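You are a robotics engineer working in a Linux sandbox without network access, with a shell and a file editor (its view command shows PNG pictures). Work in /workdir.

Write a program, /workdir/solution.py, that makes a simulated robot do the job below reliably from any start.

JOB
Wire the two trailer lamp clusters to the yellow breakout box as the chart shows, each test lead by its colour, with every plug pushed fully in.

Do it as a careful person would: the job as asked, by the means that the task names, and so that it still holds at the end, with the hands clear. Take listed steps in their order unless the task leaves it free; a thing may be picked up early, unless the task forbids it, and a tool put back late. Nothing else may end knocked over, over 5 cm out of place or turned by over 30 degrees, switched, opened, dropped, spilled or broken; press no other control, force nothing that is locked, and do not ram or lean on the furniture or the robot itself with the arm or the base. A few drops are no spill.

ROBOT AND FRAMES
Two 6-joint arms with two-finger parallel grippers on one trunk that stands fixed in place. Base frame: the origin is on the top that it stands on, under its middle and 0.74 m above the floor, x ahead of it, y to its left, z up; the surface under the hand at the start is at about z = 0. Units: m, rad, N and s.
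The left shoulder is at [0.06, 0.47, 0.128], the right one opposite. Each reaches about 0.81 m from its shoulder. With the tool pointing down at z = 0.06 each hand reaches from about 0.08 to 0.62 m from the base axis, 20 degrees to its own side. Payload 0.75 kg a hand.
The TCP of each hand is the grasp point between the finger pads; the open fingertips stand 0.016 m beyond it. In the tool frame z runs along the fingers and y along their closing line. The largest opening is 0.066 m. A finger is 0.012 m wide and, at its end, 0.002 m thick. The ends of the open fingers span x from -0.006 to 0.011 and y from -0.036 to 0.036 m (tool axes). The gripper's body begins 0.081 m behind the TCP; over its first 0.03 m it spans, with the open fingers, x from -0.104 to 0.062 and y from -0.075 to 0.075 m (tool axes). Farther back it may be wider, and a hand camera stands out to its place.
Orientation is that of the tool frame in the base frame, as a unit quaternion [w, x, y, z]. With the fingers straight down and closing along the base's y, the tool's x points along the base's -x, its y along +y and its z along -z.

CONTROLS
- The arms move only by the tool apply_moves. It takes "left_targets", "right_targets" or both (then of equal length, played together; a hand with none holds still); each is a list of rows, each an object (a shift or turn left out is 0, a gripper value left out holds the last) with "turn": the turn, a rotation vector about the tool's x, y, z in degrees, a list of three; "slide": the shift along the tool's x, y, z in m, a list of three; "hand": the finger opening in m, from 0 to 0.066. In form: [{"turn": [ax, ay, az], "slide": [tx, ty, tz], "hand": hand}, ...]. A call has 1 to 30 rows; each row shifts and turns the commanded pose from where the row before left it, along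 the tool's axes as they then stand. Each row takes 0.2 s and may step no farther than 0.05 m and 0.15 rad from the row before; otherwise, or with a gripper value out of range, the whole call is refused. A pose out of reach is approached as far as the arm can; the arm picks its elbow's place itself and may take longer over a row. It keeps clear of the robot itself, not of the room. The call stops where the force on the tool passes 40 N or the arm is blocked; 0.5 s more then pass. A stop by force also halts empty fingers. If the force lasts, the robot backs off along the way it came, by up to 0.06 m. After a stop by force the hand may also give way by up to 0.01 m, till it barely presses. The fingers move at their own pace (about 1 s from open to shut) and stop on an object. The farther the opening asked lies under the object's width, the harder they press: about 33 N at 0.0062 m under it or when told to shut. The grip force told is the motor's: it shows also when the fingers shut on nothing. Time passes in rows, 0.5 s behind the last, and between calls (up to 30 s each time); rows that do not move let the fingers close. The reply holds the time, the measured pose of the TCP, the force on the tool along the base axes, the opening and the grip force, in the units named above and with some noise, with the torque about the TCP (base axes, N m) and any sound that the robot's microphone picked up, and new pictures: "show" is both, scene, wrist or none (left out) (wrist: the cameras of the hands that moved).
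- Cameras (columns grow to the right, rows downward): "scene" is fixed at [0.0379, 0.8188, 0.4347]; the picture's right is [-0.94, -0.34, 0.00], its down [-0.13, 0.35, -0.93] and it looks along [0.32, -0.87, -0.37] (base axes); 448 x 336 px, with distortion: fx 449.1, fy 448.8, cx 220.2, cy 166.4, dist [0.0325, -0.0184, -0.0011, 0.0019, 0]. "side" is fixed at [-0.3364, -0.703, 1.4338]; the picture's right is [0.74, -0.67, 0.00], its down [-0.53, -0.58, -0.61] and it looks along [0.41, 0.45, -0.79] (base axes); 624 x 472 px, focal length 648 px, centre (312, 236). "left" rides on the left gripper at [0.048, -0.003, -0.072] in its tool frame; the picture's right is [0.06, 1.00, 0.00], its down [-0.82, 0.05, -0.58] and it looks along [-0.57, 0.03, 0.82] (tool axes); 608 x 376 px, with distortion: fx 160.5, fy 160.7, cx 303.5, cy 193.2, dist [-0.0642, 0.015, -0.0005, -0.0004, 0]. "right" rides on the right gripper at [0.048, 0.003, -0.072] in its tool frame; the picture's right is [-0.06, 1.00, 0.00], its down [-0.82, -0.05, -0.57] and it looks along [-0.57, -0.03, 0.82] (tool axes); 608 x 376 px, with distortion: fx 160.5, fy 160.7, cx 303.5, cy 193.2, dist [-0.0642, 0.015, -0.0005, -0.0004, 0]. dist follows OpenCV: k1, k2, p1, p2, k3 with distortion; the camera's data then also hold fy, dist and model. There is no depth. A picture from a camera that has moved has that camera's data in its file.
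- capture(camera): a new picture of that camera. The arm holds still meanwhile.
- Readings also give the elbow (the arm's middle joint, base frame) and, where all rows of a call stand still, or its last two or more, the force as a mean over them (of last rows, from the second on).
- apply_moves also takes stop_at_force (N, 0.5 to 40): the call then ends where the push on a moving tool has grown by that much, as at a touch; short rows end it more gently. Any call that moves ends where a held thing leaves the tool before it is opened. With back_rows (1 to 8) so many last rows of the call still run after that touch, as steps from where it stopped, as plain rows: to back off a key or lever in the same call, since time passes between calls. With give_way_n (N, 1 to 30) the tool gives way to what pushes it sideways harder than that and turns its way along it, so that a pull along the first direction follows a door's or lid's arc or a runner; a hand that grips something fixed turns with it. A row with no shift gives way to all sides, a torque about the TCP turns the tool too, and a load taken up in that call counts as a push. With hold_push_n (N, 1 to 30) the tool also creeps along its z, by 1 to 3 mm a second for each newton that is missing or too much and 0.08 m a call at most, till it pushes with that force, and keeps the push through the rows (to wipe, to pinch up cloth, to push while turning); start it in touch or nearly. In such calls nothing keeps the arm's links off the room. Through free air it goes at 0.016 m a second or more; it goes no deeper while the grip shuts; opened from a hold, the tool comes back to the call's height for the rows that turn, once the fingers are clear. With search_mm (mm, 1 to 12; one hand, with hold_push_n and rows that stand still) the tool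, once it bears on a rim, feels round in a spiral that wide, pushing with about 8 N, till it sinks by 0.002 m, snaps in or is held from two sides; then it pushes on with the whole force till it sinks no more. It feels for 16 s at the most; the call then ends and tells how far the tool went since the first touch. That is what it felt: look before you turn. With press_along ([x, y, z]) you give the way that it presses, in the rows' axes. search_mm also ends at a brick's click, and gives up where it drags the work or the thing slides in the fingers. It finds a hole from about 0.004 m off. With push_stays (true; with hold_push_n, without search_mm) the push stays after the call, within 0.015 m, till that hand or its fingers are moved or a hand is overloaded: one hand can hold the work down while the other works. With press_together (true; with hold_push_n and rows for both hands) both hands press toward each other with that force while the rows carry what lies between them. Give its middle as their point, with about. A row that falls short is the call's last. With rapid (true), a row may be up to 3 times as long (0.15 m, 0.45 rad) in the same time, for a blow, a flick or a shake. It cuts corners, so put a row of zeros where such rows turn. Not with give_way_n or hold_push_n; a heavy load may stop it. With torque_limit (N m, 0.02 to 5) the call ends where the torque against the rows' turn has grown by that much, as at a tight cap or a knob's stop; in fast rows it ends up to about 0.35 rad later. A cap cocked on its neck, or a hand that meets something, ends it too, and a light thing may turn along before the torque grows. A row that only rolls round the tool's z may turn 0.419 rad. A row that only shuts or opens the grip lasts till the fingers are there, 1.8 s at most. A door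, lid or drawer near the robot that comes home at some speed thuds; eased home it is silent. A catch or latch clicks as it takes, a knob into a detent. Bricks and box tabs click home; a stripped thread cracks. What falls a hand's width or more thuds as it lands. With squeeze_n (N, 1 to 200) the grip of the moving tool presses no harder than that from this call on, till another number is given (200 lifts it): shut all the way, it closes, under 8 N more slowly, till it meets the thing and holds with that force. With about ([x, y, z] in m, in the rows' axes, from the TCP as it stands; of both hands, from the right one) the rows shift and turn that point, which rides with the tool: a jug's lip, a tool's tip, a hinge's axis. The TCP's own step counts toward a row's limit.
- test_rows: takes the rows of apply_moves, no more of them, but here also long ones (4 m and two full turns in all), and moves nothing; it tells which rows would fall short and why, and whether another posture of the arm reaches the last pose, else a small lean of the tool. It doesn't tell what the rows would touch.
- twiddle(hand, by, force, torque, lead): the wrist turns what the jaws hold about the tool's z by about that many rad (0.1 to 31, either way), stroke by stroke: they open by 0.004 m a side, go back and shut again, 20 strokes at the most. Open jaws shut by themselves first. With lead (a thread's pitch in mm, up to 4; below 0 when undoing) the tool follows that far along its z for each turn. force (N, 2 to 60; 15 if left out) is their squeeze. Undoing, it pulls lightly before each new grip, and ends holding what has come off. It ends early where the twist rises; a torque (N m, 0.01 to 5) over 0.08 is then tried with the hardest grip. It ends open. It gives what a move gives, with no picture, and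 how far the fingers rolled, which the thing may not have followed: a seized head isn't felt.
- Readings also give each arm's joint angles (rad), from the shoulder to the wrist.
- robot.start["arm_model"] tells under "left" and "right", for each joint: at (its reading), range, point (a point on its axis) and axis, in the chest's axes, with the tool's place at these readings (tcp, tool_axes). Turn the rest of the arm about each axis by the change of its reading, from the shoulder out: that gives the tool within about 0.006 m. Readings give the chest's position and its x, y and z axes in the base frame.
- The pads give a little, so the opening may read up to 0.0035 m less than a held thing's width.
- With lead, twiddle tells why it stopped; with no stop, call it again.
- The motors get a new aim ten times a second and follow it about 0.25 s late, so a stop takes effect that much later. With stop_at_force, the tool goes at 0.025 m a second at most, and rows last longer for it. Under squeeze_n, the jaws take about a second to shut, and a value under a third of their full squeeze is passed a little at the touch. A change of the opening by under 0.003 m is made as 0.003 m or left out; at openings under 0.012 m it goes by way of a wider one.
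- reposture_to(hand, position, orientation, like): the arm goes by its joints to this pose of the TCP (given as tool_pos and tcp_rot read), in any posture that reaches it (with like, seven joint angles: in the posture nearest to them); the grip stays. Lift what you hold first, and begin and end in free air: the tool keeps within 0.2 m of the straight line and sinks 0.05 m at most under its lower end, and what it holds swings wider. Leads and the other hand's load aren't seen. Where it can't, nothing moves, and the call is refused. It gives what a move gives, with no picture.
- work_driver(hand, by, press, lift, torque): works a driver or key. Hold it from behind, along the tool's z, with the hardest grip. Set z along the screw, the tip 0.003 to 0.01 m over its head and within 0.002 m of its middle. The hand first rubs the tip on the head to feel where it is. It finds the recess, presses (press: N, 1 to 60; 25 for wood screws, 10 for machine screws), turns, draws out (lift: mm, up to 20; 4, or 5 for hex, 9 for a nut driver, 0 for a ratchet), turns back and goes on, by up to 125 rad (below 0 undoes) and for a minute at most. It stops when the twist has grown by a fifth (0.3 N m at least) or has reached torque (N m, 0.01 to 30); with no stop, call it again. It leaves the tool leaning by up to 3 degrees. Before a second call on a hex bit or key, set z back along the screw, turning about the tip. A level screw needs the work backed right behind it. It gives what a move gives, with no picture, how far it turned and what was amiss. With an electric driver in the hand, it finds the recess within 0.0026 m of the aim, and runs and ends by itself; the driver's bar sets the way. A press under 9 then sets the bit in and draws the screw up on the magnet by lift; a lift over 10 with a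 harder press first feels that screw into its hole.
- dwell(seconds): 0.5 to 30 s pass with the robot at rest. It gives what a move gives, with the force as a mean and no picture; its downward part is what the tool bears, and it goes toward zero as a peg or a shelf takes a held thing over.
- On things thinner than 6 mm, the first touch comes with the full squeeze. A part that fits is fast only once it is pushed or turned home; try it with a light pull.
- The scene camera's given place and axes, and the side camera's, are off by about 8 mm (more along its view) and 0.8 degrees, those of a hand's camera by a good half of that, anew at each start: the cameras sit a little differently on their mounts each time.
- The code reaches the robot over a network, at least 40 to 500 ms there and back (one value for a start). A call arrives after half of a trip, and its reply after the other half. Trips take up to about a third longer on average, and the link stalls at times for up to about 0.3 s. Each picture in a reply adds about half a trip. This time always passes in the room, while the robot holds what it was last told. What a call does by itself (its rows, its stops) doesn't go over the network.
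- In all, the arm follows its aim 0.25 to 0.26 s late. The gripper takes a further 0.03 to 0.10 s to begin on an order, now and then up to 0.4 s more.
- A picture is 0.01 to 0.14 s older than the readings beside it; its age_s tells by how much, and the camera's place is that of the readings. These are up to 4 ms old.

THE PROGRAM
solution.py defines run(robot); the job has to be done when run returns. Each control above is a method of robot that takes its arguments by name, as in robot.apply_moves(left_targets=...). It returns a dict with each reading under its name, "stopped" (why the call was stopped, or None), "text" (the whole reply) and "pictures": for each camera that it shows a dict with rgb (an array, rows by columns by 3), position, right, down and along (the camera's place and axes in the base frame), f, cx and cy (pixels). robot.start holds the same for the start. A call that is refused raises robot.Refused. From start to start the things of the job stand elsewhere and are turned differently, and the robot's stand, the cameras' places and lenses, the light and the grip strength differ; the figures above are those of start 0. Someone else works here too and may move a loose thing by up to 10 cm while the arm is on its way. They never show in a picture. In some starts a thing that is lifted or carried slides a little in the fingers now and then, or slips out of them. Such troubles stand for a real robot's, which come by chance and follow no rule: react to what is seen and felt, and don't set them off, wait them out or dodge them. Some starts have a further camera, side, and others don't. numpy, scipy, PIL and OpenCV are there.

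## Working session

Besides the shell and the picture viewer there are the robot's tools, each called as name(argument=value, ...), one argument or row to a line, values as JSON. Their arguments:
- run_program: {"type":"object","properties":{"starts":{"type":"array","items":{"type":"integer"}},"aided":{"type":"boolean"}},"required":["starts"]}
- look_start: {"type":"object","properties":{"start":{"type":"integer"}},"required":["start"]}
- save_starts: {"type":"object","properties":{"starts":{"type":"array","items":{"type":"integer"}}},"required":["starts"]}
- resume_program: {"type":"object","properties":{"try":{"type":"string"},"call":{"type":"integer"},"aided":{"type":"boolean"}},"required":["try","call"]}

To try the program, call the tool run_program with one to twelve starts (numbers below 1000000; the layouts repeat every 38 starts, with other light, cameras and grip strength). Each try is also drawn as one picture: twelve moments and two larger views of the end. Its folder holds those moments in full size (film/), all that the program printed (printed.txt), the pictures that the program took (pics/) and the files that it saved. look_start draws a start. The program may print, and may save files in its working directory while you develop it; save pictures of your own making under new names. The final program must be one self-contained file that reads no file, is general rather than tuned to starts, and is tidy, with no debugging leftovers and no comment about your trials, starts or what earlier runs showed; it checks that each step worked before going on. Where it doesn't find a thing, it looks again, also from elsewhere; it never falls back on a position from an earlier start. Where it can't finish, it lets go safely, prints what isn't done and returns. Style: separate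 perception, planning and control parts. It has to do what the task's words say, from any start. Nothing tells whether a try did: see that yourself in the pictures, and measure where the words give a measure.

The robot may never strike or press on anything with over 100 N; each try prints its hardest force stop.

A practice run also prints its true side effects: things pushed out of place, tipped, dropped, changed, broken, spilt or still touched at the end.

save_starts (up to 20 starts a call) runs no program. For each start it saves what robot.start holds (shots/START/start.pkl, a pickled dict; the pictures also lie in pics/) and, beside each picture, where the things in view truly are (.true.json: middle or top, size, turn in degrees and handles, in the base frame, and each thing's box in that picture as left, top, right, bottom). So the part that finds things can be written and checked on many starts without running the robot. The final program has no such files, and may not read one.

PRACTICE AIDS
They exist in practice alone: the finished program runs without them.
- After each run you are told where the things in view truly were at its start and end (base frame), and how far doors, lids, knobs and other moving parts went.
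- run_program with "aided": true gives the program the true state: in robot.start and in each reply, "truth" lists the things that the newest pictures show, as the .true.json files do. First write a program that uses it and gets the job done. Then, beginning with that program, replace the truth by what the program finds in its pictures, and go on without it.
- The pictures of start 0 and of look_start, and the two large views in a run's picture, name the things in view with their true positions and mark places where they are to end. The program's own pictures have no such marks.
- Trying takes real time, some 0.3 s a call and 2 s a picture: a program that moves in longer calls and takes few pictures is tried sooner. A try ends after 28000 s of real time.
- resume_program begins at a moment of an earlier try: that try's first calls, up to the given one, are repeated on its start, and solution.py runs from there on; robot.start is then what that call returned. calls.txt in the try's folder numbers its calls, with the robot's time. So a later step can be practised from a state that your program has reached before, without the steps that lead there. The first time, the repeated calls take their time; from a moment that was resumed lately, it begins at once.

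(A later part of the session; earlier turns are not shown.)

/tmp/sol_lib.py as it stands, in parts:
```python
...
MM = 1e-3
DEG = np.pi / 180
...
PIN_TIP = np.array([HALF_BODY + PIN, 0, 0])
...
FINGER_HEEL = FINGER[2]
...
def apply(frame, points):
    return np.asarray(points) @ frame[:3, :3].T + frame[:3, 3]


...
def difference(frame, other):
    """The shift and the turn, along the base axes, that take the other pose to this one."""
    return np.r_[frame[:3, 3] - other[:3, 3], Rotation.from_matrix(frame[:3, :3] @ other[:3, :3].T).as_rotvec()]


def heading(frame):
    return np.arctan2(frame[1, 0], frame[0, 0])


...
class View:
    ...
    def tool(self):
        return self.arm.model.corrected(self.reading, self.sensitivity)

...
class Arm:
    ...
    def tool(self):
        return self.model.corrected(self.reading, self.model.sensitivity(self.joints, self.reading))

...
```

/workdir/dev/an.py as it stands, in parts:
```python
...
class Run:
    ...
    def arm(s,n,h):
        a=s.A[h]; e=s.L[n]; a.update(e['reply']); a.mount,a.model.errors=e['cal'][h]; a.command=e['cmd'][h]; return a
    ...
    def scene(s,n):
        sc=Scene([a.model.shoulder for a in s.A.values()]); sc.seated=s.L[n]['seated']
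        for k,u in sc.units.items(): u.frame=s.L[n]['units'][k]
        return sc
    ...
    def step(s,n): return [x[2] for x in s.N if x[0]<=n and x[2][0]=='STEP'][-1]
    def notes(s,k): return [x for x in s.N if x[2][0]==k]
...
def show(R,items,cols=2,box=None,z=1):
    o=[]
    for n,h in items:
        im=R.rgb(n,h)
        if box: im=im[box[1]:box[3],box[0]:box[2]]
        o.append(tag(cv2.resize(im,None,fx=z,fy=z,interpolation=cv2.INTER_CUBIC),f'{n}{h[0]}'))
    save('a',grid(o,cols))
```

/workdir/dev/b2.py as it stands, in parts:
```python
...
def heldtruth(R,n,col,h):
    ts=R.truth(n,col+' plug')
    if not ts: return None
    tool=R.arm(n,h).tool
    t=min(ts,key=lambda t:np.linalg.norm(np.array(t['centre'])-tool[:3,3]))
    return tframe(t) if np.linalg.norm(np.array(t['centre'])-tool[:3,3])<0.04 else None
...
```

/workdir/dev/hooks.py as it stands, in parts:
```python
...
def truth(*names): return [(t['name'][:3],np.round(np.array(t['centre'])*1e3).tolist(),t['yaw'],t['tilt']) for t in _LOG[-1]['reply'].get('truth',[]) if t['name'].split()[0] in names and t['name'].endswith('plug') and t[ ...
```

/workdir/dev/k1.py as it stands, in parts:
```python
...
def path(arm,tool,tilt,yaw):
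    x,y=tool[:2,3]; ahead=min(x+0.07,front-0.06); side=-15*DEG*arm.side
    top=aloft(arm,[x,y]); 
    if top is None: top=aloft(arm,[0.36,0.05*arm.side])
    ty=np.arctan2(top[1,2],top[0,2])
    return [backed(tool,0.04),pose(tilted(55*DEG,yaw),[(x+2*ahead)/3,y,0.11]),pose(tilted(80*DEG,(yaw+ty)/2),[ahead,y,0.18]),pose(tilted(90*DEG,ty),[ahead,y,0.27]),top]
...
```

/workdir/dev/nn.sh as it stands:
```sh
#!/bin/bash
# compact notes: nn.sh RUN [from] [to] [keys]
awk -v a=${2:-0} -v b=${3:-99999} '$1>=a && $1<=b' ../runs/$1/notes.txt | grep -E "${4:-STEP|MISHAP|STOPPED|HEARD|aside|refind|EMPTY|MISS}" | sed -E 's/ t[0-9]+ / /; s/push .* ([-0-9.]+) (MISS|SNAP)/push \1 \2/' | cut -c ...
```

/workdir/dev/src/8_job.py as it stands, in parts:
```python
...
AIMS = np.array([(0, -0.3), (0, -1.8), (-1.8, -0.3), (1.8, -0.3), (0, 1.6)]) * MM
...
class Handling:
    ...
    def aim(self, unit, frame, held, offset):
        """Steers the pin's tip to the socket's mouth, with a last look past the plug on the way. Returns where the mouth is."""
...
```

run_program(
  starts=[52],
  aided=true,
)

```text
start 52: the program ran to its end; ended at 3294 s after 2291 calls; force stops 0; side effects: none; picture: runs/040_start52/film.png
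truly, at the start (base frame, m): yellow test lead middle [0.275, 0.15, 0.003]; yellow plug middle [0.392, 0.183, 0.007], turned -86.0 degrees; yellow plug middle [0.396, 0.133, 0.007], turned -86.0 degrees; blue test lead middle [0.225, -0.06, 0.003]; blue plug middle [0.343, -0.033, 0.007], turned -89.0 degrees; blue plug middle [0.344, -0.083, 0.007], turned -89.0 degrees; black test lead middle [0.265, 0.351, 0.003]; black plug middle [0.377, 0.396, 0.007], turned -80.0 degrees; black plug middle [0.386, 0.347, 0.007], turned -80.0 degrees; brown test lead middle [0.25, 0.235, 0.003]; brown plug middle [0.362, 0.282, 0.007], turned -79.0 degrees; brown plug middle [0.371, 0.233, 0.007], turned -79.0 degrees; red test lead middle [0.28, -0.175, 0.003]; red plug middle [0.402, -0.169, 0.007], turned -99.0 degrees; red plug middle [0.394, -0.218, 0.007], turned -99.0 degrees; green test lead middle [0.261, 0.033, 0.003]
truly, at the end (base frame, m): yellow test lead middle [0.35, 0.241, 0.014]; yellow plug middle [0.465, 0.328, 0.036], turned -68.0 degrees; yellow plug middle [0.454, 0.156, 0.036], turned -97.0 degrees; blue test lead middle [0.427, 0.215, 0.034]; blue plug middle [0.499, 0.243, 0.036], turned 112.0 degrees; blue plug middle [0.451, 0.123, 0.036], turned 83.0 degrees; black test lead middle [0.367, 0.252, 0.028]; black plug middle [0.459, 0.19, 0.036], turned -97.0 degrees; black plug middle [0.481, 0.285, 0.036], turned -68.0 degrees; brown test lead middle [0.349, -0.046, 0.027]; brown plug middle [0.46, -0.108, 0.036], turned -90.0 degrees; brown plug middle [0.439, 0.021, 0.036], turned -96.0 degrees; red test lead middle [0.349, 0.017, 0.027]; red plug middle [0.462, -0.062, 0.036], turned -93.0 degrees; red plug middle [0.447, 0.089, 0.036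], turned 13.0 degrees; green test lead middle [0.345, -0.051, 0.017]
Trying anew: the blue plug did not go into its socket.
Trying anew: the grip on the blue plug is not clean.
Trying anew: the blue plug is not held well.
Trying anew: the blue plug is not held well.
Trying anew: the grip on the blue plug is not clean.
Trying anew: the blue plug is not held well.
Trying anew: the grip on the blue plug is not clean.
Trying anew: the grip on the blue plug is not clean.
Trying anew: the grip on the blue plug is not clean.
Trying anew: the grip on the blue plug is not clean.
Trying anew: the blue plug is not held well.
Trying anew: the grip on the blue plug is not clean.
Trying anew: the grip on the blue plug is not clean.
Trying anew: the grip on the blue plug is not clean.
Trying anew: the grip on the blue plug is not clean.
Trying anew: the grip on the blue plug is not clean.
Trying anew: the grip on the blue plug is not clean.
Trying anew: the grip on the blue plug is not clean.
Trying anew: the blue plug is not held well.
Trying anew: the grip on the blue plug is not clean.
Trying anew: the grip on the blue plug is not clean.
Trying anew: the blue plug was not where it could be gripped.
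Trying anew: the grip on the blue plug is not clean.
Trying anew: the grip on the blue plug is not clean.
Trying anew: the grip on the blue plug is not clean.
Trying anew: the grip on the blue plug is not clean.
Trying anew: a pose was out of reach.
Trying anew: the grip on the blue plug is not clean.
Trying anew: the grip on the blue plug is not clean.
Trying anew: the grip on the blue plug is not clean.
Trying anew: the grip on the blue plug is not clean.
Trying anew: the grip on the blue plug is not clean.
Trying anew: the grip on the blue plug is not clean.
Trying anew: the grip on the blue plug is not clean.
Trying anew: the blue plug is not held well.
Trying anew: the grip on the blue plug is not clean.
Trying anew: the grip on the blue plug is not clean.
Trying anew: the grip on the blue plug is not clean.
Trying anew: the brown plug was not where it could be gripped.
Trying anew: the brown plug was not where it could be gripped.
Trying anew: the brown plug was not where it could be gripped.
Trying anew: the grip on the brown plug is not clean.
Trying anew: the grip on the brown plug is not clean.
seated 12 steps 73 pushes 20 mishaps 44 calls 2291 t 3293.7 cpu 511
```

```bash
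cd /workdir/dev; ./nn.sh 040_start52 160 520 'STEP|MISHAP|snag|aside|push|hold|locate|near|aim|grip |landed|HEARD|STOP' 170 | head -90
```

```text
172 landed (0.252,0.122,0.336)
182 hold 11.9 (3.75,-2.64,2.07)
184 locate 5 (-0.925,1.21,-0.107) 0.559
189 near 3 (1.12,-0.0106,-0.372) (-21.3,-3.97,0.98)
195 aim 2.6 (-4.2,-2.45,-0.845) (0.218,0.357,-0.507)
202 push -4.7 MISS
207 hold 11.9 (3.73,-2.64,2.09)
209 locate 5 (0.028,0.325,-0.416) 0.18
214 near 3 (1.36,-0.222,-0.214) (-21.8,-2.53,-0.0256)
217 aim 5 (-5.56,-1.09,-0.176) (-0.104,0.262,-0.0682)
224 push -5.0 MISS
229 hold 11.9 (3.54,-2.56,2.02)
231 locate 5 (0.383,-0.516,0.0611) 0.306
236 near 3 (1.23,0.571,-0.825) (-21.6,-3.64,-0.853)
242 aim 2.6 (-5.33,-2.83,-1.62) (-0.0102,0.848,-0.445)
249 push -4.1 MISS
254 hold 11.9 (3.21,-2.9,0.505)
256 locate 5 (0.406,-0.489,0.0231) 0.319
261 near 3 (1.07,0.468,-0.456) (-22.6,-2.39,0.0548)
267 aim 2.6 (-4.43,-2.55,-0.573) (0.0333,0.22,-0.0989)
274 push -4.7 MISS
280 hold 11.9 (3.45,-3.08,0.526)
282 locate 6 (0.231,-0.0622,0.308) 0.0125
287 near 3 (0.947,0.966,-0.617) (-21.8,-4.07,0.00368)
291 aim 4 (-3.84,-1.18,-0.349) (0.101,0.328,0.0492)
298 push 2.5 MISS
299 aside (0.942,(0.214,0.284))
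316 MISHAP the blue plug did not go into its socket
320 STEP blue left (box,54G) (0.223,0.281) 11 (30,0,0) (0,24) -20 0 False
330 grip 0
334 MISHAP the grip on the blue plug is not clean
338 STEP blue left (box,54G) (0.334,0.112) -40 (30,0,0) (0,24) -20 0.00104 False
348 grip 11.9
352 hold 11.9 (2.42,-1.1,2.78)
354 locate 8 (-0.00886,0.0284,-0.429) 0.0626
358 near 1 (0.0137,1.08,0.503) (-22.5,-0.044,0.366)
362 aim 4 (-3.66,0.454,-0.247) (-0.129,0.0625,-0.16)
381 push 12.0 SNAP
388 STEP blue left (left,FOG) (0.24,0.265) 84 (38,0,0) (0,-24) -19.2 0.0376 False
398 grip 11.9
405 hold 11.9 None
406 hold 11.9 (3.66,-0.194,-21.7)
406 aside (0.986,(0.229,0.294))
421 MISHAP the blue plug is not held well
425 STEP blue left (left,FOG) (0.226,0.292) -4 (38,20,0) (0,-24) -17.7 0 False
435 grip 11.6
444 hold 11.6 (5.92,-3.46,1.71)
446 locate 5 (-3.6,4.22,-0.647) -3.06
451 near 3 (1.14,-0.45,-0.275) (-22.6,-2.04,0.152)
457 aim 2.6 (-6.37,-3.63,-2.01) (-0.161,1.22,-0.572)
464 push 44.3 MISS
514 hold 11.9 (-13.2,-3.12,-8.33)
515 hold 11.9 None
515 aside (1.49,(0.229,0.234))
```

View /workdir/view/a.png

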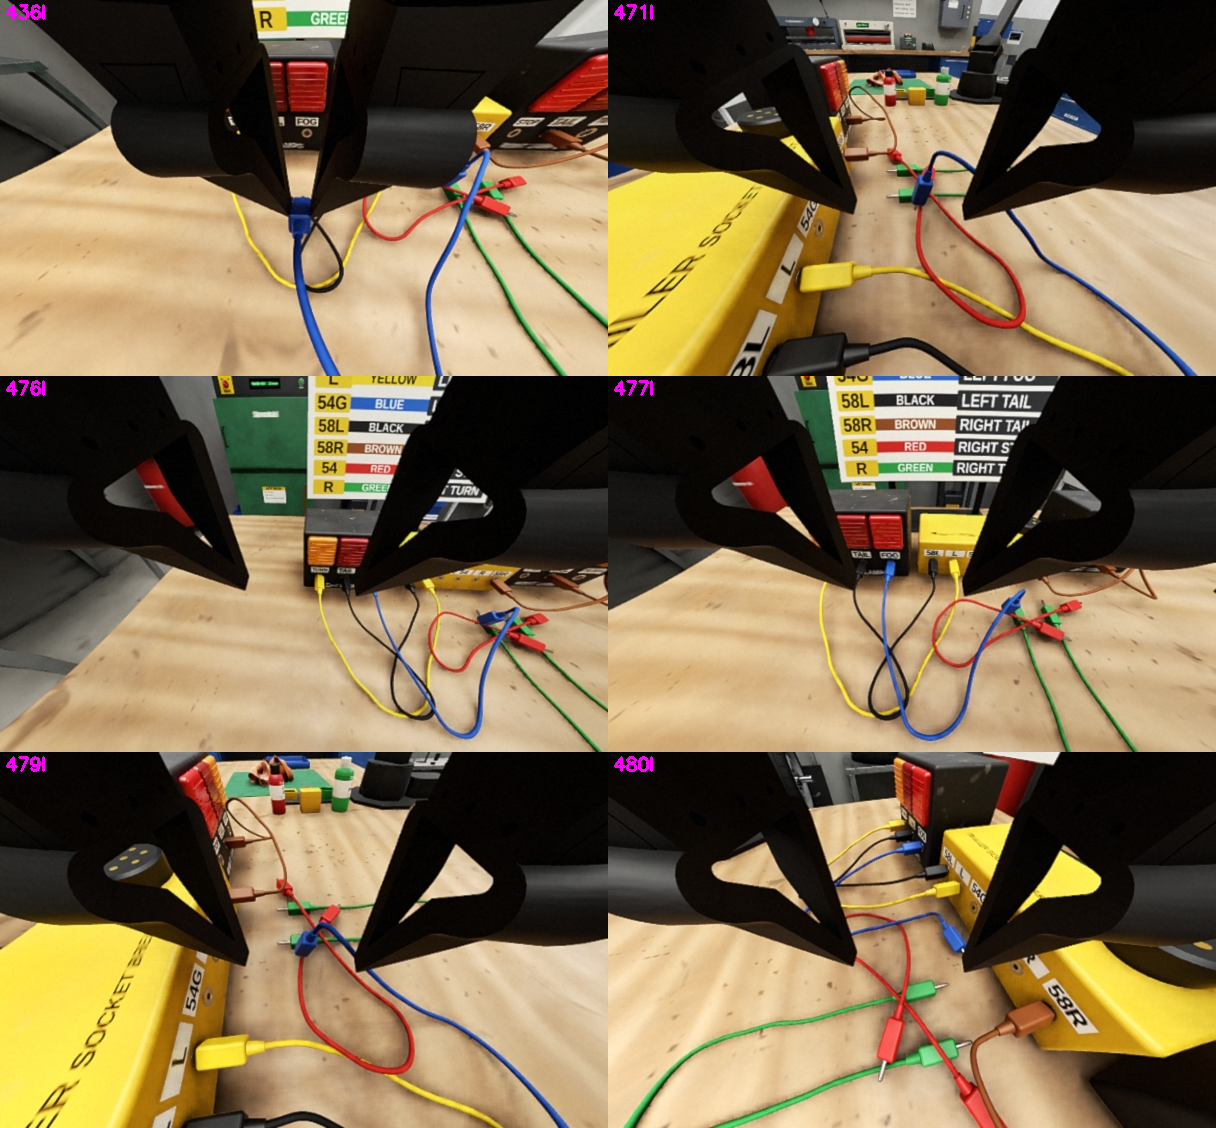

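```bash
cd /workdir/dev; cat > t9.py <<'EOF'
from b2 import *
R=Run('040_start52'); print(R.step(190)[:8]); print(R.step(460)[:8])
print([ (k,u.frame[:2,3].round(3).tolist(),round(heading(u.frame)/DEG)) for k,u in R.scene(184).units.items()])
for n in list(range(184,203))+list(range(451,468)):
    e=R.L[n]; a=R.arm(n,'left'); f=heldtruth(R,n,'blue','left')
    y=[t for t in R.truth(n,'yellow plug') if t['centre'][1]>0.25]
    print(n,a.tool[:3,3]/MM,'lag',difference(a.command,a.reading)[:3]/MM,'F',np.array(a.force).round(),a.joints.round(2).tolist(),None if f is None else apply(f,PIN_TIP)/MM,y and y[0]['centre'][:2],e['reply'].get('heard') or '')
show(R,[(184,'left'),(189,'left'),(446,'left'),(451,'left')],2)
EOF
python t9.py | cut -c1-200
```

```text
['STEP', 'blue', 'left', ('left', 'FOG'), array([ 0.3, -0. ]), np.float64(0.9999999999999887), (38.0, 0.0, 0.0), array([  0., -24.])]
['STEP', 'blue', 'left', ('left', 'FOG'), array([0.2, 0.3]), np.float64(-4.000000000000005), (38.0, 20.0, 0.0), array([  0., -24.])]
[('left', [0.472, 0.307], 8), ('box', [0.449, 0.104], 0), ('right', [0.475, -0.103], -4)]
184 [393.5 251.3 109.5] lag [ 0.6 -1.7  5.5] F [ 3. -4.  2.] [0.89, 0.03, 2.16, -0.96, 0.79, 1.71] [437.6 254.6  97.2] [0.454, 0.349] 
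185 [384.7 248.7  88.5] lag [2.2 0.1 0.1] F [-0. -1.  5.] [0.88, 0.05, 2.18, -0.9, 0.75, 1.69] [427.7 251.6  73.4] [0.454, 0.349] 
186 [377.3 248.5  61.8] lag [ 2.4 -0.4  0.3] F [-1. -2.  4.] [0.87, 0.1, 2.18, -0.83, 0.71, 1.66] [418.7 251.6  43.5] [0.454, 0.349] 
187 [394.9 256.3  57.2] lag [ 4.6 -5.3  4.8] F [-6.  5.  2.] [0.81, 0.13, 2.16, -0.82, 0.68, 1.6] [435.7 259.1  38.1] [0.454, 0.349] 
188 [409.5 252.7  53.9] lag [ 5.3 -5.4  5.1] F [-6.  4.  2.] [0.79, 0.16, 2.13, -0.84, 0.65, 1.6] [450.7 254.6  35.5] [0.454, 0.349] 
189 [419.6 253.4  55. ] lag [ 3.8 -4.8  4.4] F [-6.  5.  2.] [0.76, 0.18, 2.1, -0.84, 0.64, 1.58] [460.7 255.6  36.5] [0.454, 0.349] 
190 [427.  255.2  52.9] lag [ 4.  -4.9  4.8] F [-8.  5.  3.] [0.74, 0.19, 2.09, -0.84, 0.63, 1.56] [467.7 257.6  33.5] [0.454, 0.349] 
191 [432.2 255.7  53. ] lag [ 4.9 -4.6  5.2] F [-7.  6.  2.] [0.74, 0.2, 2.07, -0.83, 0.63, 1.54] [472.7 257.6  34.5] [0.454, 0.349] 
192 [437.1 255.9  52.5] lag [ 4.9 -3.9  6.1] F [-8.  5.  2.] [0.72, 0.21, 2.06, -0.83, 0.62, 1.53] [477.7 258.6  33.5] [0.454, 0.349] 
193 [437.7 255.   53.1] lag [ 5.2 -2.3  6.4] F [-7.  6.  2.] [0.72, 0.21, 2.06, -0.82, 0.62, 1.52] [478.7 257.6  33.5] [0.454, 0.349] 
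194 [437.8 255.1  53. ] lag [ 6.2 -0.5  6.9] F [-8.  3.  2.] [0.72, 0.21, 2.06, -0.82, 0.62, 1.52] [478.7 257.6  33.5] [0.454, 0.349] 
195 [437.9 255.   52.8] lag [7.7 1.6 7.6] F [-8.  2.  2.] [0.72, 0.21, 2.06, -0.81, 0.62, 1.51] [478.7 257.6  33.1] [0.454, 0.349] 
196 [437.9 255.1  52.4] lag [12.9  4.1  8.7] F [-16.   6.   4.] [0.72, 0.21, 2.06, -0.8, 0.62, 1.49] [478.8 257.2  32.1] [0.454, 0.349] 
197 [438.  254.8  52.1] lag [16.1  8.5 10.6] F [-20.   3.   3.] [0.72, 0.21, 2.05, -0.79, 0.61, 1.49] [478.8 256.2  32.1] [0.454, 0.349] 
198 [438.  254.7  52.1] lag [18.3 11.1 11.5] F [-20.   5.   4.] [0.72, 0.21, 2.05, -0.79, 0.61, 1.48] [478.8 256.2  32.1] [0.454, 0.349] 
199 [439.2 246.5  50.7] lag [18.  11.3 11.1] F [-17.   6.   2.] [0.83, 0.4, 1.82, -0.82, 1.04, 1.32] [478.8 256.2  32.1] [0.454, 0.349] 
200 [438.  254.8  52. ] lag [15.9 13.5 18.3] F [  0. -12.  -5.] [0.72, 0.22, 2.05, -0.8, 0.62, 1.48] [478.8 256.2  32.1] [0.454, 0.349] 
201 [439.  246.7  50.8] lag [19.6 12.4 11.5] F [-17.   6.   1.] [0.83, 0.4, 1.82, -0.82, 1.04, 1.33] [478.8 256.2  32.1] [0.454, 0.349] 
202 [437.9 254.6  51.8] lag [16.9 15.  19. ] F [ -0. -11.  -5.] [0.72, 0.22, 2.06, -0.8, 0.61, 1.5] [478.8 256.2  32.1] [0.454, 0.349] 
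451 [411.6 259.6  54.5] lag [ 5.8 -4.5  6.1] F [-6.  5.  2.] [0.76, 0.14, 2.16, -0.87, 0.6, 1.58] [455.8 261.2  34.5] [0.453, 0.353] 
452 [420.7 259.7  54. ] lag [ 5.4 -4.6  5.9] F [-6.  5.  2.] [0.74, 0.16, 2.13, -0.86, 0.6, 1.56] [464.8 261.2  33.5] [0.453, 0.353] 
453 [426.3 259.6  52.9] lag [ 5.4 -4.1  6.7] F [-8.  4.  1.] [0.73, 0.18, 2.12, -0.85, 0.59, 1.54] [470.8 261.2  32.5] [0.453, 0.353] 
454 [428.6 259.3  52.7] lag [ 7.1 -2.7  7.8] F [-10.   6.   3.] [0.73, 0.18, 2.11, -0.84, 0.59, 1.53] [472.8 261.2  32.5] [0.453, 0.353] 
455 [428.7 259.1  52.7] lag [ 9.8 -1.   9.1] F [-12.   7.   2.] [0.72, 0.18, 2.11, -0.83, 0.59, 1.52] [472.8 261.2  32.1] [0.453, 0.353] 
456 [429.1 258.3  52.4] lag [12.9  1.6 10.7] F [-15.   5.   2.] [0.72, 0.18, 2.1, -0.82, 0.59, 1.5] [472.8 259.7  31.1] [0.453, 0.353] 
457 [429.3 258.   52.7] lag [16.5  4.8 12.4] F [-21.   8.   3.] [0.72, 0.18, 2.1, -0.8, 0.59, 1.48] [472.8 260.2  31.1] [0.453, 0.353] 
458 [429.8 257.   53.2] lag [23.4  9.6 13.8] F [-27.   9.   4.] [0.72, 0.18, 2.09, -0.78, 0.59, 1.44] [472.7 259.6  31.6] [0.453, 0.353] 
459 [431.1 256.7  54.1] lag [24.9 14.4 14.7] F [-26.   4.   6.] [0.71, 0.18, 2.09, -0.78, 0.58, 1.44] [474.7 259.6  31.2] [0.453, 0.352] 
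460 [432.8 256.8  55.1] lag [26.7 17.  14.7] F [-26.   4.   3.] [0.71, 0.18, 2.09, -0.78, 0.58, 1.43] [475.7 258.2  31.3] [0.454, 0.351] 
461 [438.6 246.8  56.4] lag [23.7 18.2 11.4] F [-20.   3.   4.] [0.83, 0.37, 1.85, -0.83, 1.01, 1.3] [479.5 255.8  31. ] [0.454, 0.349] 
462 [458.  278.8  62.1] lag [ 4.6 -1.1 14.3] F [ 7. -8. -5.] [0.64, 0.19, 2.05, -0.8, 0.58, 1.41] [475.1 277.5  10. ] [0.454, 0.349] 
463 [473.4 267.3  53. ] lag [16.5  3.7 15.4] F [-20.   8.  -1.] [0.74, 0.42, 1.78, -0.83, 1.0, 1.26] [486.9 277.6   3.5] [0.458, 0.34] 
464 [480.6 255.4  61. ] lag [18.4 29.5 16.9] F [  5. -18.  -7.] [0.63, 0.26, 1.95, -0.74, 0.56, 1.29] [491.  252.4   6.3] [0.461, 0.333] 
465 [482.7 258.8  52.4] lag [15.2  3.  11.1] F [-21.  10.   2.] [0.73, 0.45, 1.72, -0.81, 1.0, 1.2] [495.2 269.1   2. ] [0.461, 0.332] 
466 [483.1 253.1  58.2] lag [13.  19.7 14.3] F [  5. -14.  -3.] [0.63, 0.28, 1.93, -0.72, 0.56, 1.26] [492.6 250.4   3.1] [0.461, 0.332] 
467 [483.8 258.1  53. ] lag [15.   2.7 10. ] F [-21.  10.   4.] [0.73, 0.45, 1.72, -0.81, 1.0, 1.19] [496.2 268.1   3. ] [0.461, 0.331] 
```

```bash
cd /workdir/dev; ./nn.sh 040_start52 515 2300 'STEP|push|hold|grip ' 100 | sed 's/STEP //; s/(left,FOG)//' | awk '{printf "%s%s",($2~/^(blue|brown|red|green|black|yellow)$/?"\n":" | "),($2~/^(blue|brown|red|green|black|yellow)$/? $1" "$2" "$4" "$5" "$6" "$7 : $2" "$3" "$4)}' | cut -c1-150 | head -64
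```

```text
 | hold 11.9 None
534 green (right,TURN) (0.38,0.029) 7 (30,0,0) | grip 11.9  | hold 11.9 (0.0934,-0.567,1.88) | push 12.0 SNAP
606 green (box,R) (0.355,0.023) 35 (30,0,0) | grip 11.9  | hold 11.9 (1.8,-0.198,1.77) | push -0.1 MISS | hold 11.9 (1.77,-0.25,1.5) | push 12.8 SNAP
674 blue (0.179,0.234) -46 (38,0,0) (10,32) | grip 0  | MISHAP the grip
691 blue (0.185,0.229) -49 (38,20,0) (10,32) | grip 11.6  | hold 11.6 (6.6,-4.01,1.09) | push -0.7 MISS | hold 11.6 (4.43,-5.38,-7.59) | hold 11.6 (4.
754 blue (0.221,0.286) 37 (30,0,0) (to,(0.228,0.233)) | grip 11.9 
778 blue (0.221,0.228) 20 (38,0,0) (10,32) | grip 0  | MISHAP the grip
794 blue (0.223,0.241) 15 (38,20,0) (10,32) | grip 1.2  | MISHAP the grip
810 blue (0.249,0.24) 27 (30,0,0) (to,(0.243,0.293)) | grip 12.5 
837 blue (0.247,0.293) -19 (38,0,0) (10,32) | grip 0  | MISHAP the grip
853 blue (0.262,0.276) -11 (38,20,0) (10,32) | grip 1.2  | MISHAP the grip
869 blue (0.265,0.273) -7 (30,0,0) (to,(0.243,0.293)) | grip 11.9 
894 blue (0.253,0.292) 10 (38,0,0) (10,32) | grip 2 
919 blue (0.196,0.283) -33 (38,0,0) (10,32) | grip 11.9  | hold 11.9 (6.57,0.291,11.9) | hold 11.9 (7.39,-0.127,12.2)
961 blue (0.234,0.272) -10 (38,0,0) (10,32) | grip 1.7 
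993 blue (0.277,0.038) 19 (38,0,0) (10,32) | grip 0  | MISHAP the grip
1009 blue (0.284,0.0455) -14 (38,20,0) (10,32) | grip 0  | MISHAP the grip
1025 blue (0.29,0.0485) -24 (30,0,0) (to,(0.243,0.293)) | grip 0  | MISHAP the grip
1040 blue (0.296,0.0576) 128 (30,-40,0) (to,(0.273,0.023)) | grip 11.9 
1066 blue (0.273,0.0365) -142 (38,40,0) (10,32) | grip 1.7 
1088 blue (0.281,0.0305) -121 (38,20,0) (10,32) | grip 0  | MISHAP the grip
1104 blue (0.288,0.012) -118 (38,40,0) (10,32) | grip 0  | MISHAP the grip
1120 blue (0.286,0.00288) -130 (30,40,0) (to,(0.243,0.293)) | grip 0  | MISHAP the grip
1135 blue (0.282,-0.0055) -146 (30,180,0) (to,(0.258,0.023)) | grip 0  | MISHAP the grip
1150 blue (0.299,-0.00212) -140 (15,40,0) (to,(0.243,0.293)) | grip 11.9 
1181 blue (0.247,0.3) -24 (38,0,0) (10,32) | grip 11.9  | hold 11.9 None | hold 11.9 None
1221 blue (0.292,0.041) -5 (38,0,0) (10,32) | grip 0  | MISHAP the grip
1237 blue (0.301,0.0445) -22 (38,20,0) (10,32) | grip 0  | MISHAP the grip
1253 blue (0.308,0.043) -30 (30,0,0) (to,(0.228,0.293)) | grip 11.9 
1283 blue (0.227,0.299) -20 (38,0,0) (10,32)
1287 blue (0.227,0.299) -20 (38,20,0) (10,32) | grip 0  | MISHAP the grip
1303 blue (0.242,0.295) -39 (15,0,0) (to,(0.228,0.233)) | grip 0  | MISHAP the grip
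1318 blue (0.247,0.298) -43 (0,0,0) (to,(0.228,0.233)) | grip 11.9 
1342 blue (0.231,0.239) -28 (38,0,0) (10,32) | grip 0  | MISHAP the grip
1358 blue (0.238,0.241) -42 (38,20,0) (10,32) | grip 0  | MISHAP the grip
1374 blue (0.248,0.238) -45 (15,0,0) (to,(0.228,0.293)) | grip 11.9 
1399 blue (0.232,0.3) -31 (38,0,0) (10,32)
1410 blue (0.231,0.301) -32 (38,20,0) (10,32) | grip 4.1 
1436 blue (0.221,0.232) -30 (38,0,0) (10,32) | grip 0  | MISHAP the grip
1452 blue (0.227,0.233) -44 (38,20,0) (10,32) | grip 0  | MISHAP the grip
1468 blue (0.234,0.231) -48 (15,0,0) (to,(0.228,0.293)) | grip 11.9 
1492 blue (0.233,0.297) -33 (38,0,0) (10,32) | grip 0  | MISHAP the grip
1508 blue (0.244,0.299) -43 (38,20,0) (10,32) | grip 4.6 
1533 blue (0.209,0.283) -27 (38,0,0) (10,32) | grip 1.7 
1557 blue (0.236,0.289) -17 (38,0,0) (10,32) | grip 0  | MISHAP the grip
1573 blue (0.243,0.292) -39 (38,20,0) (10,32) | grip 0  | MISHAP the grip
1589 blue (0.253,0.29) -47 (15,0,0) (to,(0.228,0.233)) | grip 11.9 
1614 blue (0.229,0.229) -32 (38,0,0) (10,32) | grip 0  | MISHAP the grip
1630 blue (0.238,0.231) -52 (38,20,0) (10,32) | grip 0  | MISHAP the grip
1646 blue (0.253,0.237) -54 (15,0,0) (to,(0.243,0.293)) | grip 11.9 
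1670 blue (0.245,0.303) -35 (38,20,0) (10,32) | grip 11.9  | hold 11.9 None | hold 11.9 None
1710 blue (0.24,0.226) -29 (38,0,0) (10,32) | grip 0  | MISHAP the grip
1726 blue (0.255,0.228) -35 (38,20,0) (10,32) | grip 0  | MISHAP the grip
1742 blue (0.266,0.223) -48 (15,0,0) (to,(0.228,0.293)) | grip 15.9  | MISHAP the grip
1767 blue (0.233,0.3) -23 (38,0,0) (10,32) | grip 11.9  | hold 11.9 (6.99,-0.965,6.54) | push 15.3 SNAP
1815 black (left,TAIL) (0.382,0.349) 11 (38,0,0) | grip 11.9  | hold 11.9 (2.42,-0.843,2.82) | push 11.9 SNAP
1889 black (box,58L) (0.357,0.176) 20 (30,0,0) | grip 1.4 
1912 black (box,58L) (0.337,0.143) -16 (30,0,0) | grip 11.9  | hold 11.9 (0.265,-2.1,-0.578) | push 15.3 SNAP
1961 red (right,STOP) (0.402,-0.165) -8 (30,0,0) | grip 11.9  | hold 11.9 (1.91,0.917,-0.0623) | push 11.2 SNAP
2050 red (box,54) (0.327,0.057) 63 (30,0,0) | grip 11.9  | hold 11.9 (1.29,-2.23,-0.289) | push 12.2 SNAP
2090 brown (box,58R) (0.368,0.238) 13 (30,0,0) | grip 11.9  | hold 11.9 (0.449,-1.85,2.03) | push 14.7 SNAP
2165 brown (right,TAIL) (0.282,-0.072) 60 (30,0,0)
2171 brown (right,TAIL) (0.283,-0.0515) -66 (30,20,0)
2179 brown (right,TAIL) (0.409,0.0975) 29 (30,0,0)
```

```bash
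cd /workdir/dev; cat > b30.py <<'EOF'
from b2 import *
import glob
# per push: true tip error (y, z) at the aim, believed aim error, believed depth at the end
rows=[]
for name in sorted(os.path.basename(p) for a in sys.argv[1:] for p in glob.glob(f'/workdir/runs/{a}*')):
    try: R=Run(name)
    except Exception: continue
    seats={}
    for n,t,w in R.notes('push'):
        st=R.step(n)
        if w[-1]=='SNAP':
            f=heldtruth(R,n+1,st[1],st[2])
            if f is not None: seats[st[3]]=f[:3,3]
    k=0
    for n,t,w in R.N:
        if w[0]=='STEP': k=0; st=w
        if w[0]=='hold': hold=w[2]
        if w[0]=='aim': na,aim=n,w
        if w[0]=='push':
            f=heldtruth(R,na,st[1],st[2]); off=AIMS[min(k,4)]/MM; k+=1
            if f is None or st[3] not in seats: continue
            U=R.scene(na).units[st[3][0]].frame; ax=f[:3,0]*np.sign(f[:3,0]@U[:3,0])
            e=(f[:3,3]+0.027*ax-(seats[st[3]]+0.013*U[:3,0]))@U[:3,:3]/MM
            if f[:3,0]@U[:3,0]<0.9: continue
            b=aim[2]@U[:3,:3]+[0,*off]
            rows.append((st[6][0],*hold[:2],hold[2] if len(hold)>2 else 0,*(e-b),*e[1:],float(w[-2]),w[-1]=='SNAP',int(name.split('start')[1]),n,aim[1]))
r=np.array(rows); np.set_printoptions(precision=1)
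for tilt in (30,38):
    s=r[abs(r[:,0]-tilt)<1]; print(tilt,len(s),'snap %.2f'%s[:,10].mean(),'err xyz',*[np.percentile(s[:,c],[5,25,50,75,95]) for c in(4,5,6)],'corr',np.corrcoef(s[:,4],s[:,6])[0,1].round(2),np.polyfit(s[:,4],s[:,6],1).round(2).tolist())
    print('  hold',np.median(s[:,1:4],0),s[:,1:4].std(0),'snap depth',np.percentile(s[s[:,10]>0,9],[5,25,50,75,95]), 'z err vs hold z',np.polyfit(s[:,2],s[:,6],1).round(2).tolist(),'x err vs hold x',np.polyfit(s[:,1],s[:,4],1).round(2).tolist())
for q in r[r[:,10]==0]: print('%d:%d t%d hold'%(q[11],q[12],q[0]),q[1:4],'err',q[4:7],'true yz',q[7:9],'depth',q[9])
EOF
python b30.py 039 040; python b30.py 038 037 | head -4
```

```text
Traceback (most recent call last):
  File "/workdir/dev/b30.py", line 20, in <module>
    f=heldtruth(R,na,st[1],st[2]); off=AIMS[min(k,4)]/MM; k+=1
                                       ^^^^
NameError: name 'AIMS' is not defined
Traceback (most recent call last):
  File "/workdir/dev/b30.py", line 20, in <module>
    f=heldtruth(R,na,st[1],st[2]); off=AIMS[min(k,4)]/MM; k+=1
                                       ^^^^
NameError: name 'AIMS' is not defined
```

```bash
cd /workdir/dev; sed -i "s/^rows=\[\]/rows=[]; AIMS=np.array([(0,-0.3),(0,-1.8),(-1.8,-0.3),(1.8,-0.3),(0,1.6)] if int(sys.argv[1])>38 else [(0,-0.8),(0,-2.3),(-1.8,-0.8),(1.8,-0.8),(0,1.2)])*MM/" b30.py; python b30.py 039 040 | cut -c1-220; python b30.py 038 037 | head -4 | cut -c1-220; cat > t9.py <<'EOF'
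from b2 import *
R=Run('040_start52')
for n0 in (778,1342,1374):
  print([x[2][1:] for x in R.N if n0<=x[0]<n0+11 and x[2][0] in('hover','down')])
  for n in range(n0+1,n0+11):
    e=R.L[n]; a=R.arm(n,'left'); t=[t for t in R.truth(n,'blue plug') if t['centre'][0]<0.4]
    print(n,apply(a.tool,FINGER_HEEL)/MM,'F',np.array(a.force).round(),round(a.opening/MM),a.joints.round(2).tolist(),t and (t[0]['centre'],t[0]['yaw'],t[0]['tilt']))
show(R,[(779,'left'),(1343,'left'),(1359,'left'),(1375,'left')],2)
EOF
python t9.py | cut -c1-200
```

```text
30 86 snap 0.90 err xyz [-0.9  0.2  1.1  1.9  3.2] [-0.8 -0.2  0.3  0.7  1.4] [-1.7 -0.7 -0.2  0.5  1.2] corr -0.52 [-0.36, 0.28]
  hold [-0.5 -0.3  1.8] [1.4 1.  1.9] snap depth [11.  12.2 12.9 13.5 15.2] z err vs hold z [0.16, -0.08] x err vs hold x [-0.29, 1.06]
38 19 snap 0.68 err xyz [-27.7 -25.6  -0.1   1.9   3. ] [-0.5 -0.1  0.6 18.7 19.5] [-2.1 -1.5 -0.6  0.1  0.8] corr 0.72 [0.05, -0.33]
  hold [ 2.4 -1.3  2.1] [1.9 1.8 1.7] snap depth [10.6 11.5 12.1 13.5 13.9] z err vs hold z [0.19, -0.48] x err vs hold x [-3.9, 1.72]
16:557 t29 hold [ 0.3 -2.1  0.5] err [-0.5  0.2  1.2] true yz [ 1. -2.] depth 0.7
3:481 t29 hold [-1.6 -0.6  2.1] err [ 0.9  1.2 -0.2] true yz [ 0.9 -0.5] depth 1.8
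45:199 t29 hold [2.3 0.7 2. ] err [-1.1  1.  -0.7] true yz [ 2.  -0.9] depth 2.1
45:222 t29 hold [1.7 1.  1.9] err [-0.6  0.4 -0.3] true yz [ 0.5 -2.5] depth 2.4
45:381 t29 hold [1.9 0.8 1.4] err [-0.5 -0.3  0.9] true yz [-0.5  1. ] depth 1.9
45:404 t29 hold [1.9 0.6 1.4] err [ 0.  -0.1  1.2] true yz [-0.3 -1. ] depth 2.1
45:847 t29 hold [1.8 0.5 0.7] err [-0.2  0.6  1. ] true yz [0.2 0. ] depth 1.5
48:305 t29 hold [-1.6 -0.1  1.9] err [-0.5  2.1  0.3] true yz [1.5 0.5] depth 0.0
58:503 t29 hold [-1.4 -0.3  2.7] err [1.2 0.7 1.1] true yz [0.  0.6] depth 0.7
52:202 t38 hold [ 3.8 -2.6  2.1] err [-27.3  19.1  -1.8] true yz [17.3 -2.9] depth -4.7
52:224 t38 hold [ 3.7 -2.6  2.1] err [-27.   18.7  -1.5] true yz [18.5 -3.5] depth -5.0
52:249 t38 hold [ 3.5 -2.6  2. ] err [-26.3  19.2  -2. ] true yz [15.4 -3.9] depth -4.1
52:274 t38 hold [ 3.2 -2.9  0.5] err [-25.7  18.8  -2. ] true yz [18.8 -2.9] depth -4.7
52:298 t38 hold [ 3.4 -3.1  0.5] err [-25.5  19.2  -1.2] true yz [18.6  0.1] depth 2.5
52:464 t38 hold [ 5.9 -3.5  1.7] err [-31.4  22.6  -2.6] true yz [19.7 -4.9] depth 44.3
30 170 snap 0.74 err xyz [-0.9  0.1  1.1  2.4  4.2] [-0.8 -0.1  0.4  0.8  1.6] [-2.9  0.3  1.   1.5  3.1] corr -0.17 [-0.2, 1.15]
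  hold [-0.3 -0.2  0. ] [2.5 1.2 0. ] snap depth [10.6 11.9 13.1 13.9 15. ] z err vs hold z [0.21, 0.97] x err vs hold x [-0.29, 1.15]
38 31 snap 0.19 err xyz [1.1 2.4 3.5 4.6 6.3] [-0.3  0.4  0.6  1.1  1.5] [-5.4 -4.4 -3.3  0.6  2. ] corr -0.1 [-0.17, -1.68]
  hold [-1.8 -0.7  0. ] [3.1 1.1 0. ] snap depth [ 7.3  9.7 12.5 12.6 12.7] z err vs hold z [1.8, -1.75] x err vs hold x [-0.18, 3.29]
[[(0.8789965462684631, array([-6.5, -1. ]), np.float64(-2.0000000000000027))], [0.0, array([ 0.2, -1.6,  1.9])]]
779 [179.7 214.3  49. ] F [ 0. -1.  5.] 66 [1.56, 0.06, 2.23, -0.62, 1.2, 2.27] ([0.222, 0.226, 0.007], 110.0, 90)
780 [176.6 215.7  43.5] F [-0. -4.  2.] 2 [1.57, 0.06, 2.25, -0.64, 1.18, 2.27] ([0.226, 0.235, 0.007], 103.0, 90)
781 [181.3 216.5  35.4] F [ 0. -2.  5.] 2 [1.55, 0.08, 2.27, -0.65, 1.14, 2.28] ([0.226, 0.235, 0.007], 103.0, 91)
782 [192.7 218.8  25.3] F [-1. -1.  5.] 2 [1.52, 0.1, 2.28, -0.68, 1.09, 2.29] ([0.224, 0.234, 0.009], 103.0, 101)
783 [198.7 221.   16.6] F [-2. -2.  6.] 2 [1.49, 0.12, 2.3, -0.7, 1.05, 2.3] ([0.223, 0.234, 0.011], 103.0, 108)
784 [199.  221.   16.5] F [-0.  4.  0.] 24 [1.49, 0.12, 2.3, -0.71, 1.05, 2.3] ([0.222, 0.236, 0.013], 103.0, 110)
785 [205.7 223.4   8.7] F [-1. -2.  5.] 24 [1.47, 0.13, 2.32, -0.73, 1.02, 2.31] ([0.223, 0.236, 0.012], 104.0, 106)
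786 [209.4 223.3   4.9] F [-2. -2. 11.] 24 [1.46, 0.14, 2.33, -0.75, 1.0, 2.32] ([0.226, 0.236, 0.006], 106.0, 90)
787 [209.4 223.5   4.9] F [ 0. -2.  4.] 24 [1.46, 0.14, 2.33, -0.75, 1.0, 2.32] ([0.226, 0.236, 0.006], 106.0, 90)
788 [209.7 225.6   4.9] F [ 0. -4.  5.] 0 [1.46, 0.14, 2.33, -0.75, 1.0, 2.32] ([0.229, 0.233, 0.007], 113.0, 93)
[[(0.8976346206665039, array([-5.5,  3.5]), np.float64(0.0))], [0.0, array([ 1.3, -3.2,  4.8])]]
1343 [194.5 260.8  49.2] F [-2. -2.  4.] 66 [1.42, -0.43, 2.71, -0.88, 0.65, 1.63] ([0.233, 0.236, 0.007], 63.0, 90)
1344 [192.5 262.5  46. ] F [-0. -0.  4.] 3 [1.43, -0.43, 2.73, -0.9, 0.65, 1.66] ([0.233, 0.236, 0.007], 63.0, 90)
1345 [196.6 258.4  36.9] F [-2. -0.  5.] 3 [1.4, -0.38, 2.73, -0.96, 0.6, 1.71] ([0.233, 0.236, 0.007], 63.0, 90)
1346 [205.1 254.2  22.9] F [-2.  3.  2.] 3 [1.35, -0.29, 2.73, -1.07, 0.53, 1.8] ([0.233, 0.236, 0.007], 63.0, 90)
1347 [211.4 250.9  16.4] F [-4.  6.  2.] 3 [1.32, -0.25, 2.72, -1.13, 0.5, 1.85] ([0.233, 0.236, 0.007], 63.0, 90)
1348 [211.1 251.   16.1] F [ 0.  1. -1.] 24 [1.32, -0.25, 2.72, -1.13, 0.5, 1.84] ([0.233, 0.24, 0.007], 54.0, 90)
1349 [218.  245.9   8.8] F [-3.  7.  3.] 24 [1.3, -0.19, 2.71, -1.23, 0.47, 1.93] ([0.234, 0.24, 0.007], 53.0, 90)
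1350 [222.4 241.1   7.8] F [-11.  15.  18.] 24 [1.29, -0.17, 2.71, -1.31, 0.46, 2.0] ([0.238, 0.235, 0.006], 52.0, 90)
1351 [221.4 241.9   7.9] F [ 0.  1. -2.] 24 [1.28, -0.17, 2.7, -1.25, 0.46, 1.93] ([0.238, 0.236, 0.009], 51.0, 99)
1352 [221.7 242.4   8.1] F [ 2.  3. -0.] 0 [1.28, -0.17, 2.7, -1.25, 0.46, 1.94] ([0.239, 0.234, 0.007], 52.0, 90)
[[(0.8708613467216492, array([-1.,  1.]), np.float64(-0.9999999999999887))], [0.0, array([ 0.5,  0.2, -0. ])]]
1375 [233.8 253.   59.4] F [-0. -1.  5.] 66 [0.92, -0.26, 2.4, -0.04, 0.75, 0.2] ([0.25, 0.234, 0.007], 45.0, 90)
1376 [233.5 253.5  55.2] F [-0. -2.  6.] 15 [0.92, -0.25, 2.4, -0.03, 0.74, 0.17] ([0.25, 0.234, 0.007], 45.0, 90)
1377 [235.3 252.4  44.4] F [-1. -1.  6.] 3 [0.91, -0.22, 2.42, -0.02, 0.69, 0.16] ([0.25, 0.234, 0.007], 45.0, 90)
1378 [238.8 247.9  24.5] F [-0. -2.  6.] 3 [0.91, -0.15, 2.44, -0.03, 0.61, 0.17] ([0.25, 0.234, 0.007], 45.0, 90)
1379 [240.5 245.8  15.2] F [-2.  2.  3.] 3 [0.91, -0.12, 2.44, -0.03, 0.58, 0.17] ([0.25, 0.234, 0.007], 45.0, 90)
1380 [241.2 246.1  15.4] F [-3.  5.  2.] 24 [0.91, -0.12, 2.44, -0.04, 0.58, 0.19] ([0.253, 0.236, 0.008], 43.0, 90)
1381 [241.7 244.    9. ] F [-2.  3.  5.] 24 [0.92, -0.09, 2.44, -0.04, 0.55, 0.2] ([0.253, 0.236, 0.008], 43.0, 90)
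1382 [244.  242.8   3. ] F [-1.  3.  4.] 24 [0.91, -0.07, 2.44, -0.05, 0.53, 0.2] ([0.252, 0.233, 0.009], 42.0, 90)
1383 [244.1 242.5   2.7] F [-3.  5.  3.] 24 [0.91, -0.07, 2.43, -0.05, 0.53, 0.2] ([0.252, 0.233, 0.009], 42.0, 90)
1384 [243.7 241.5   2.6] F [-3.  3.  4.] 12 [0.91, -0.06, 2.43, -0.04, 0.52, 0.18] ([0.251, 0.231, 0.007], 44.0, 90)
```

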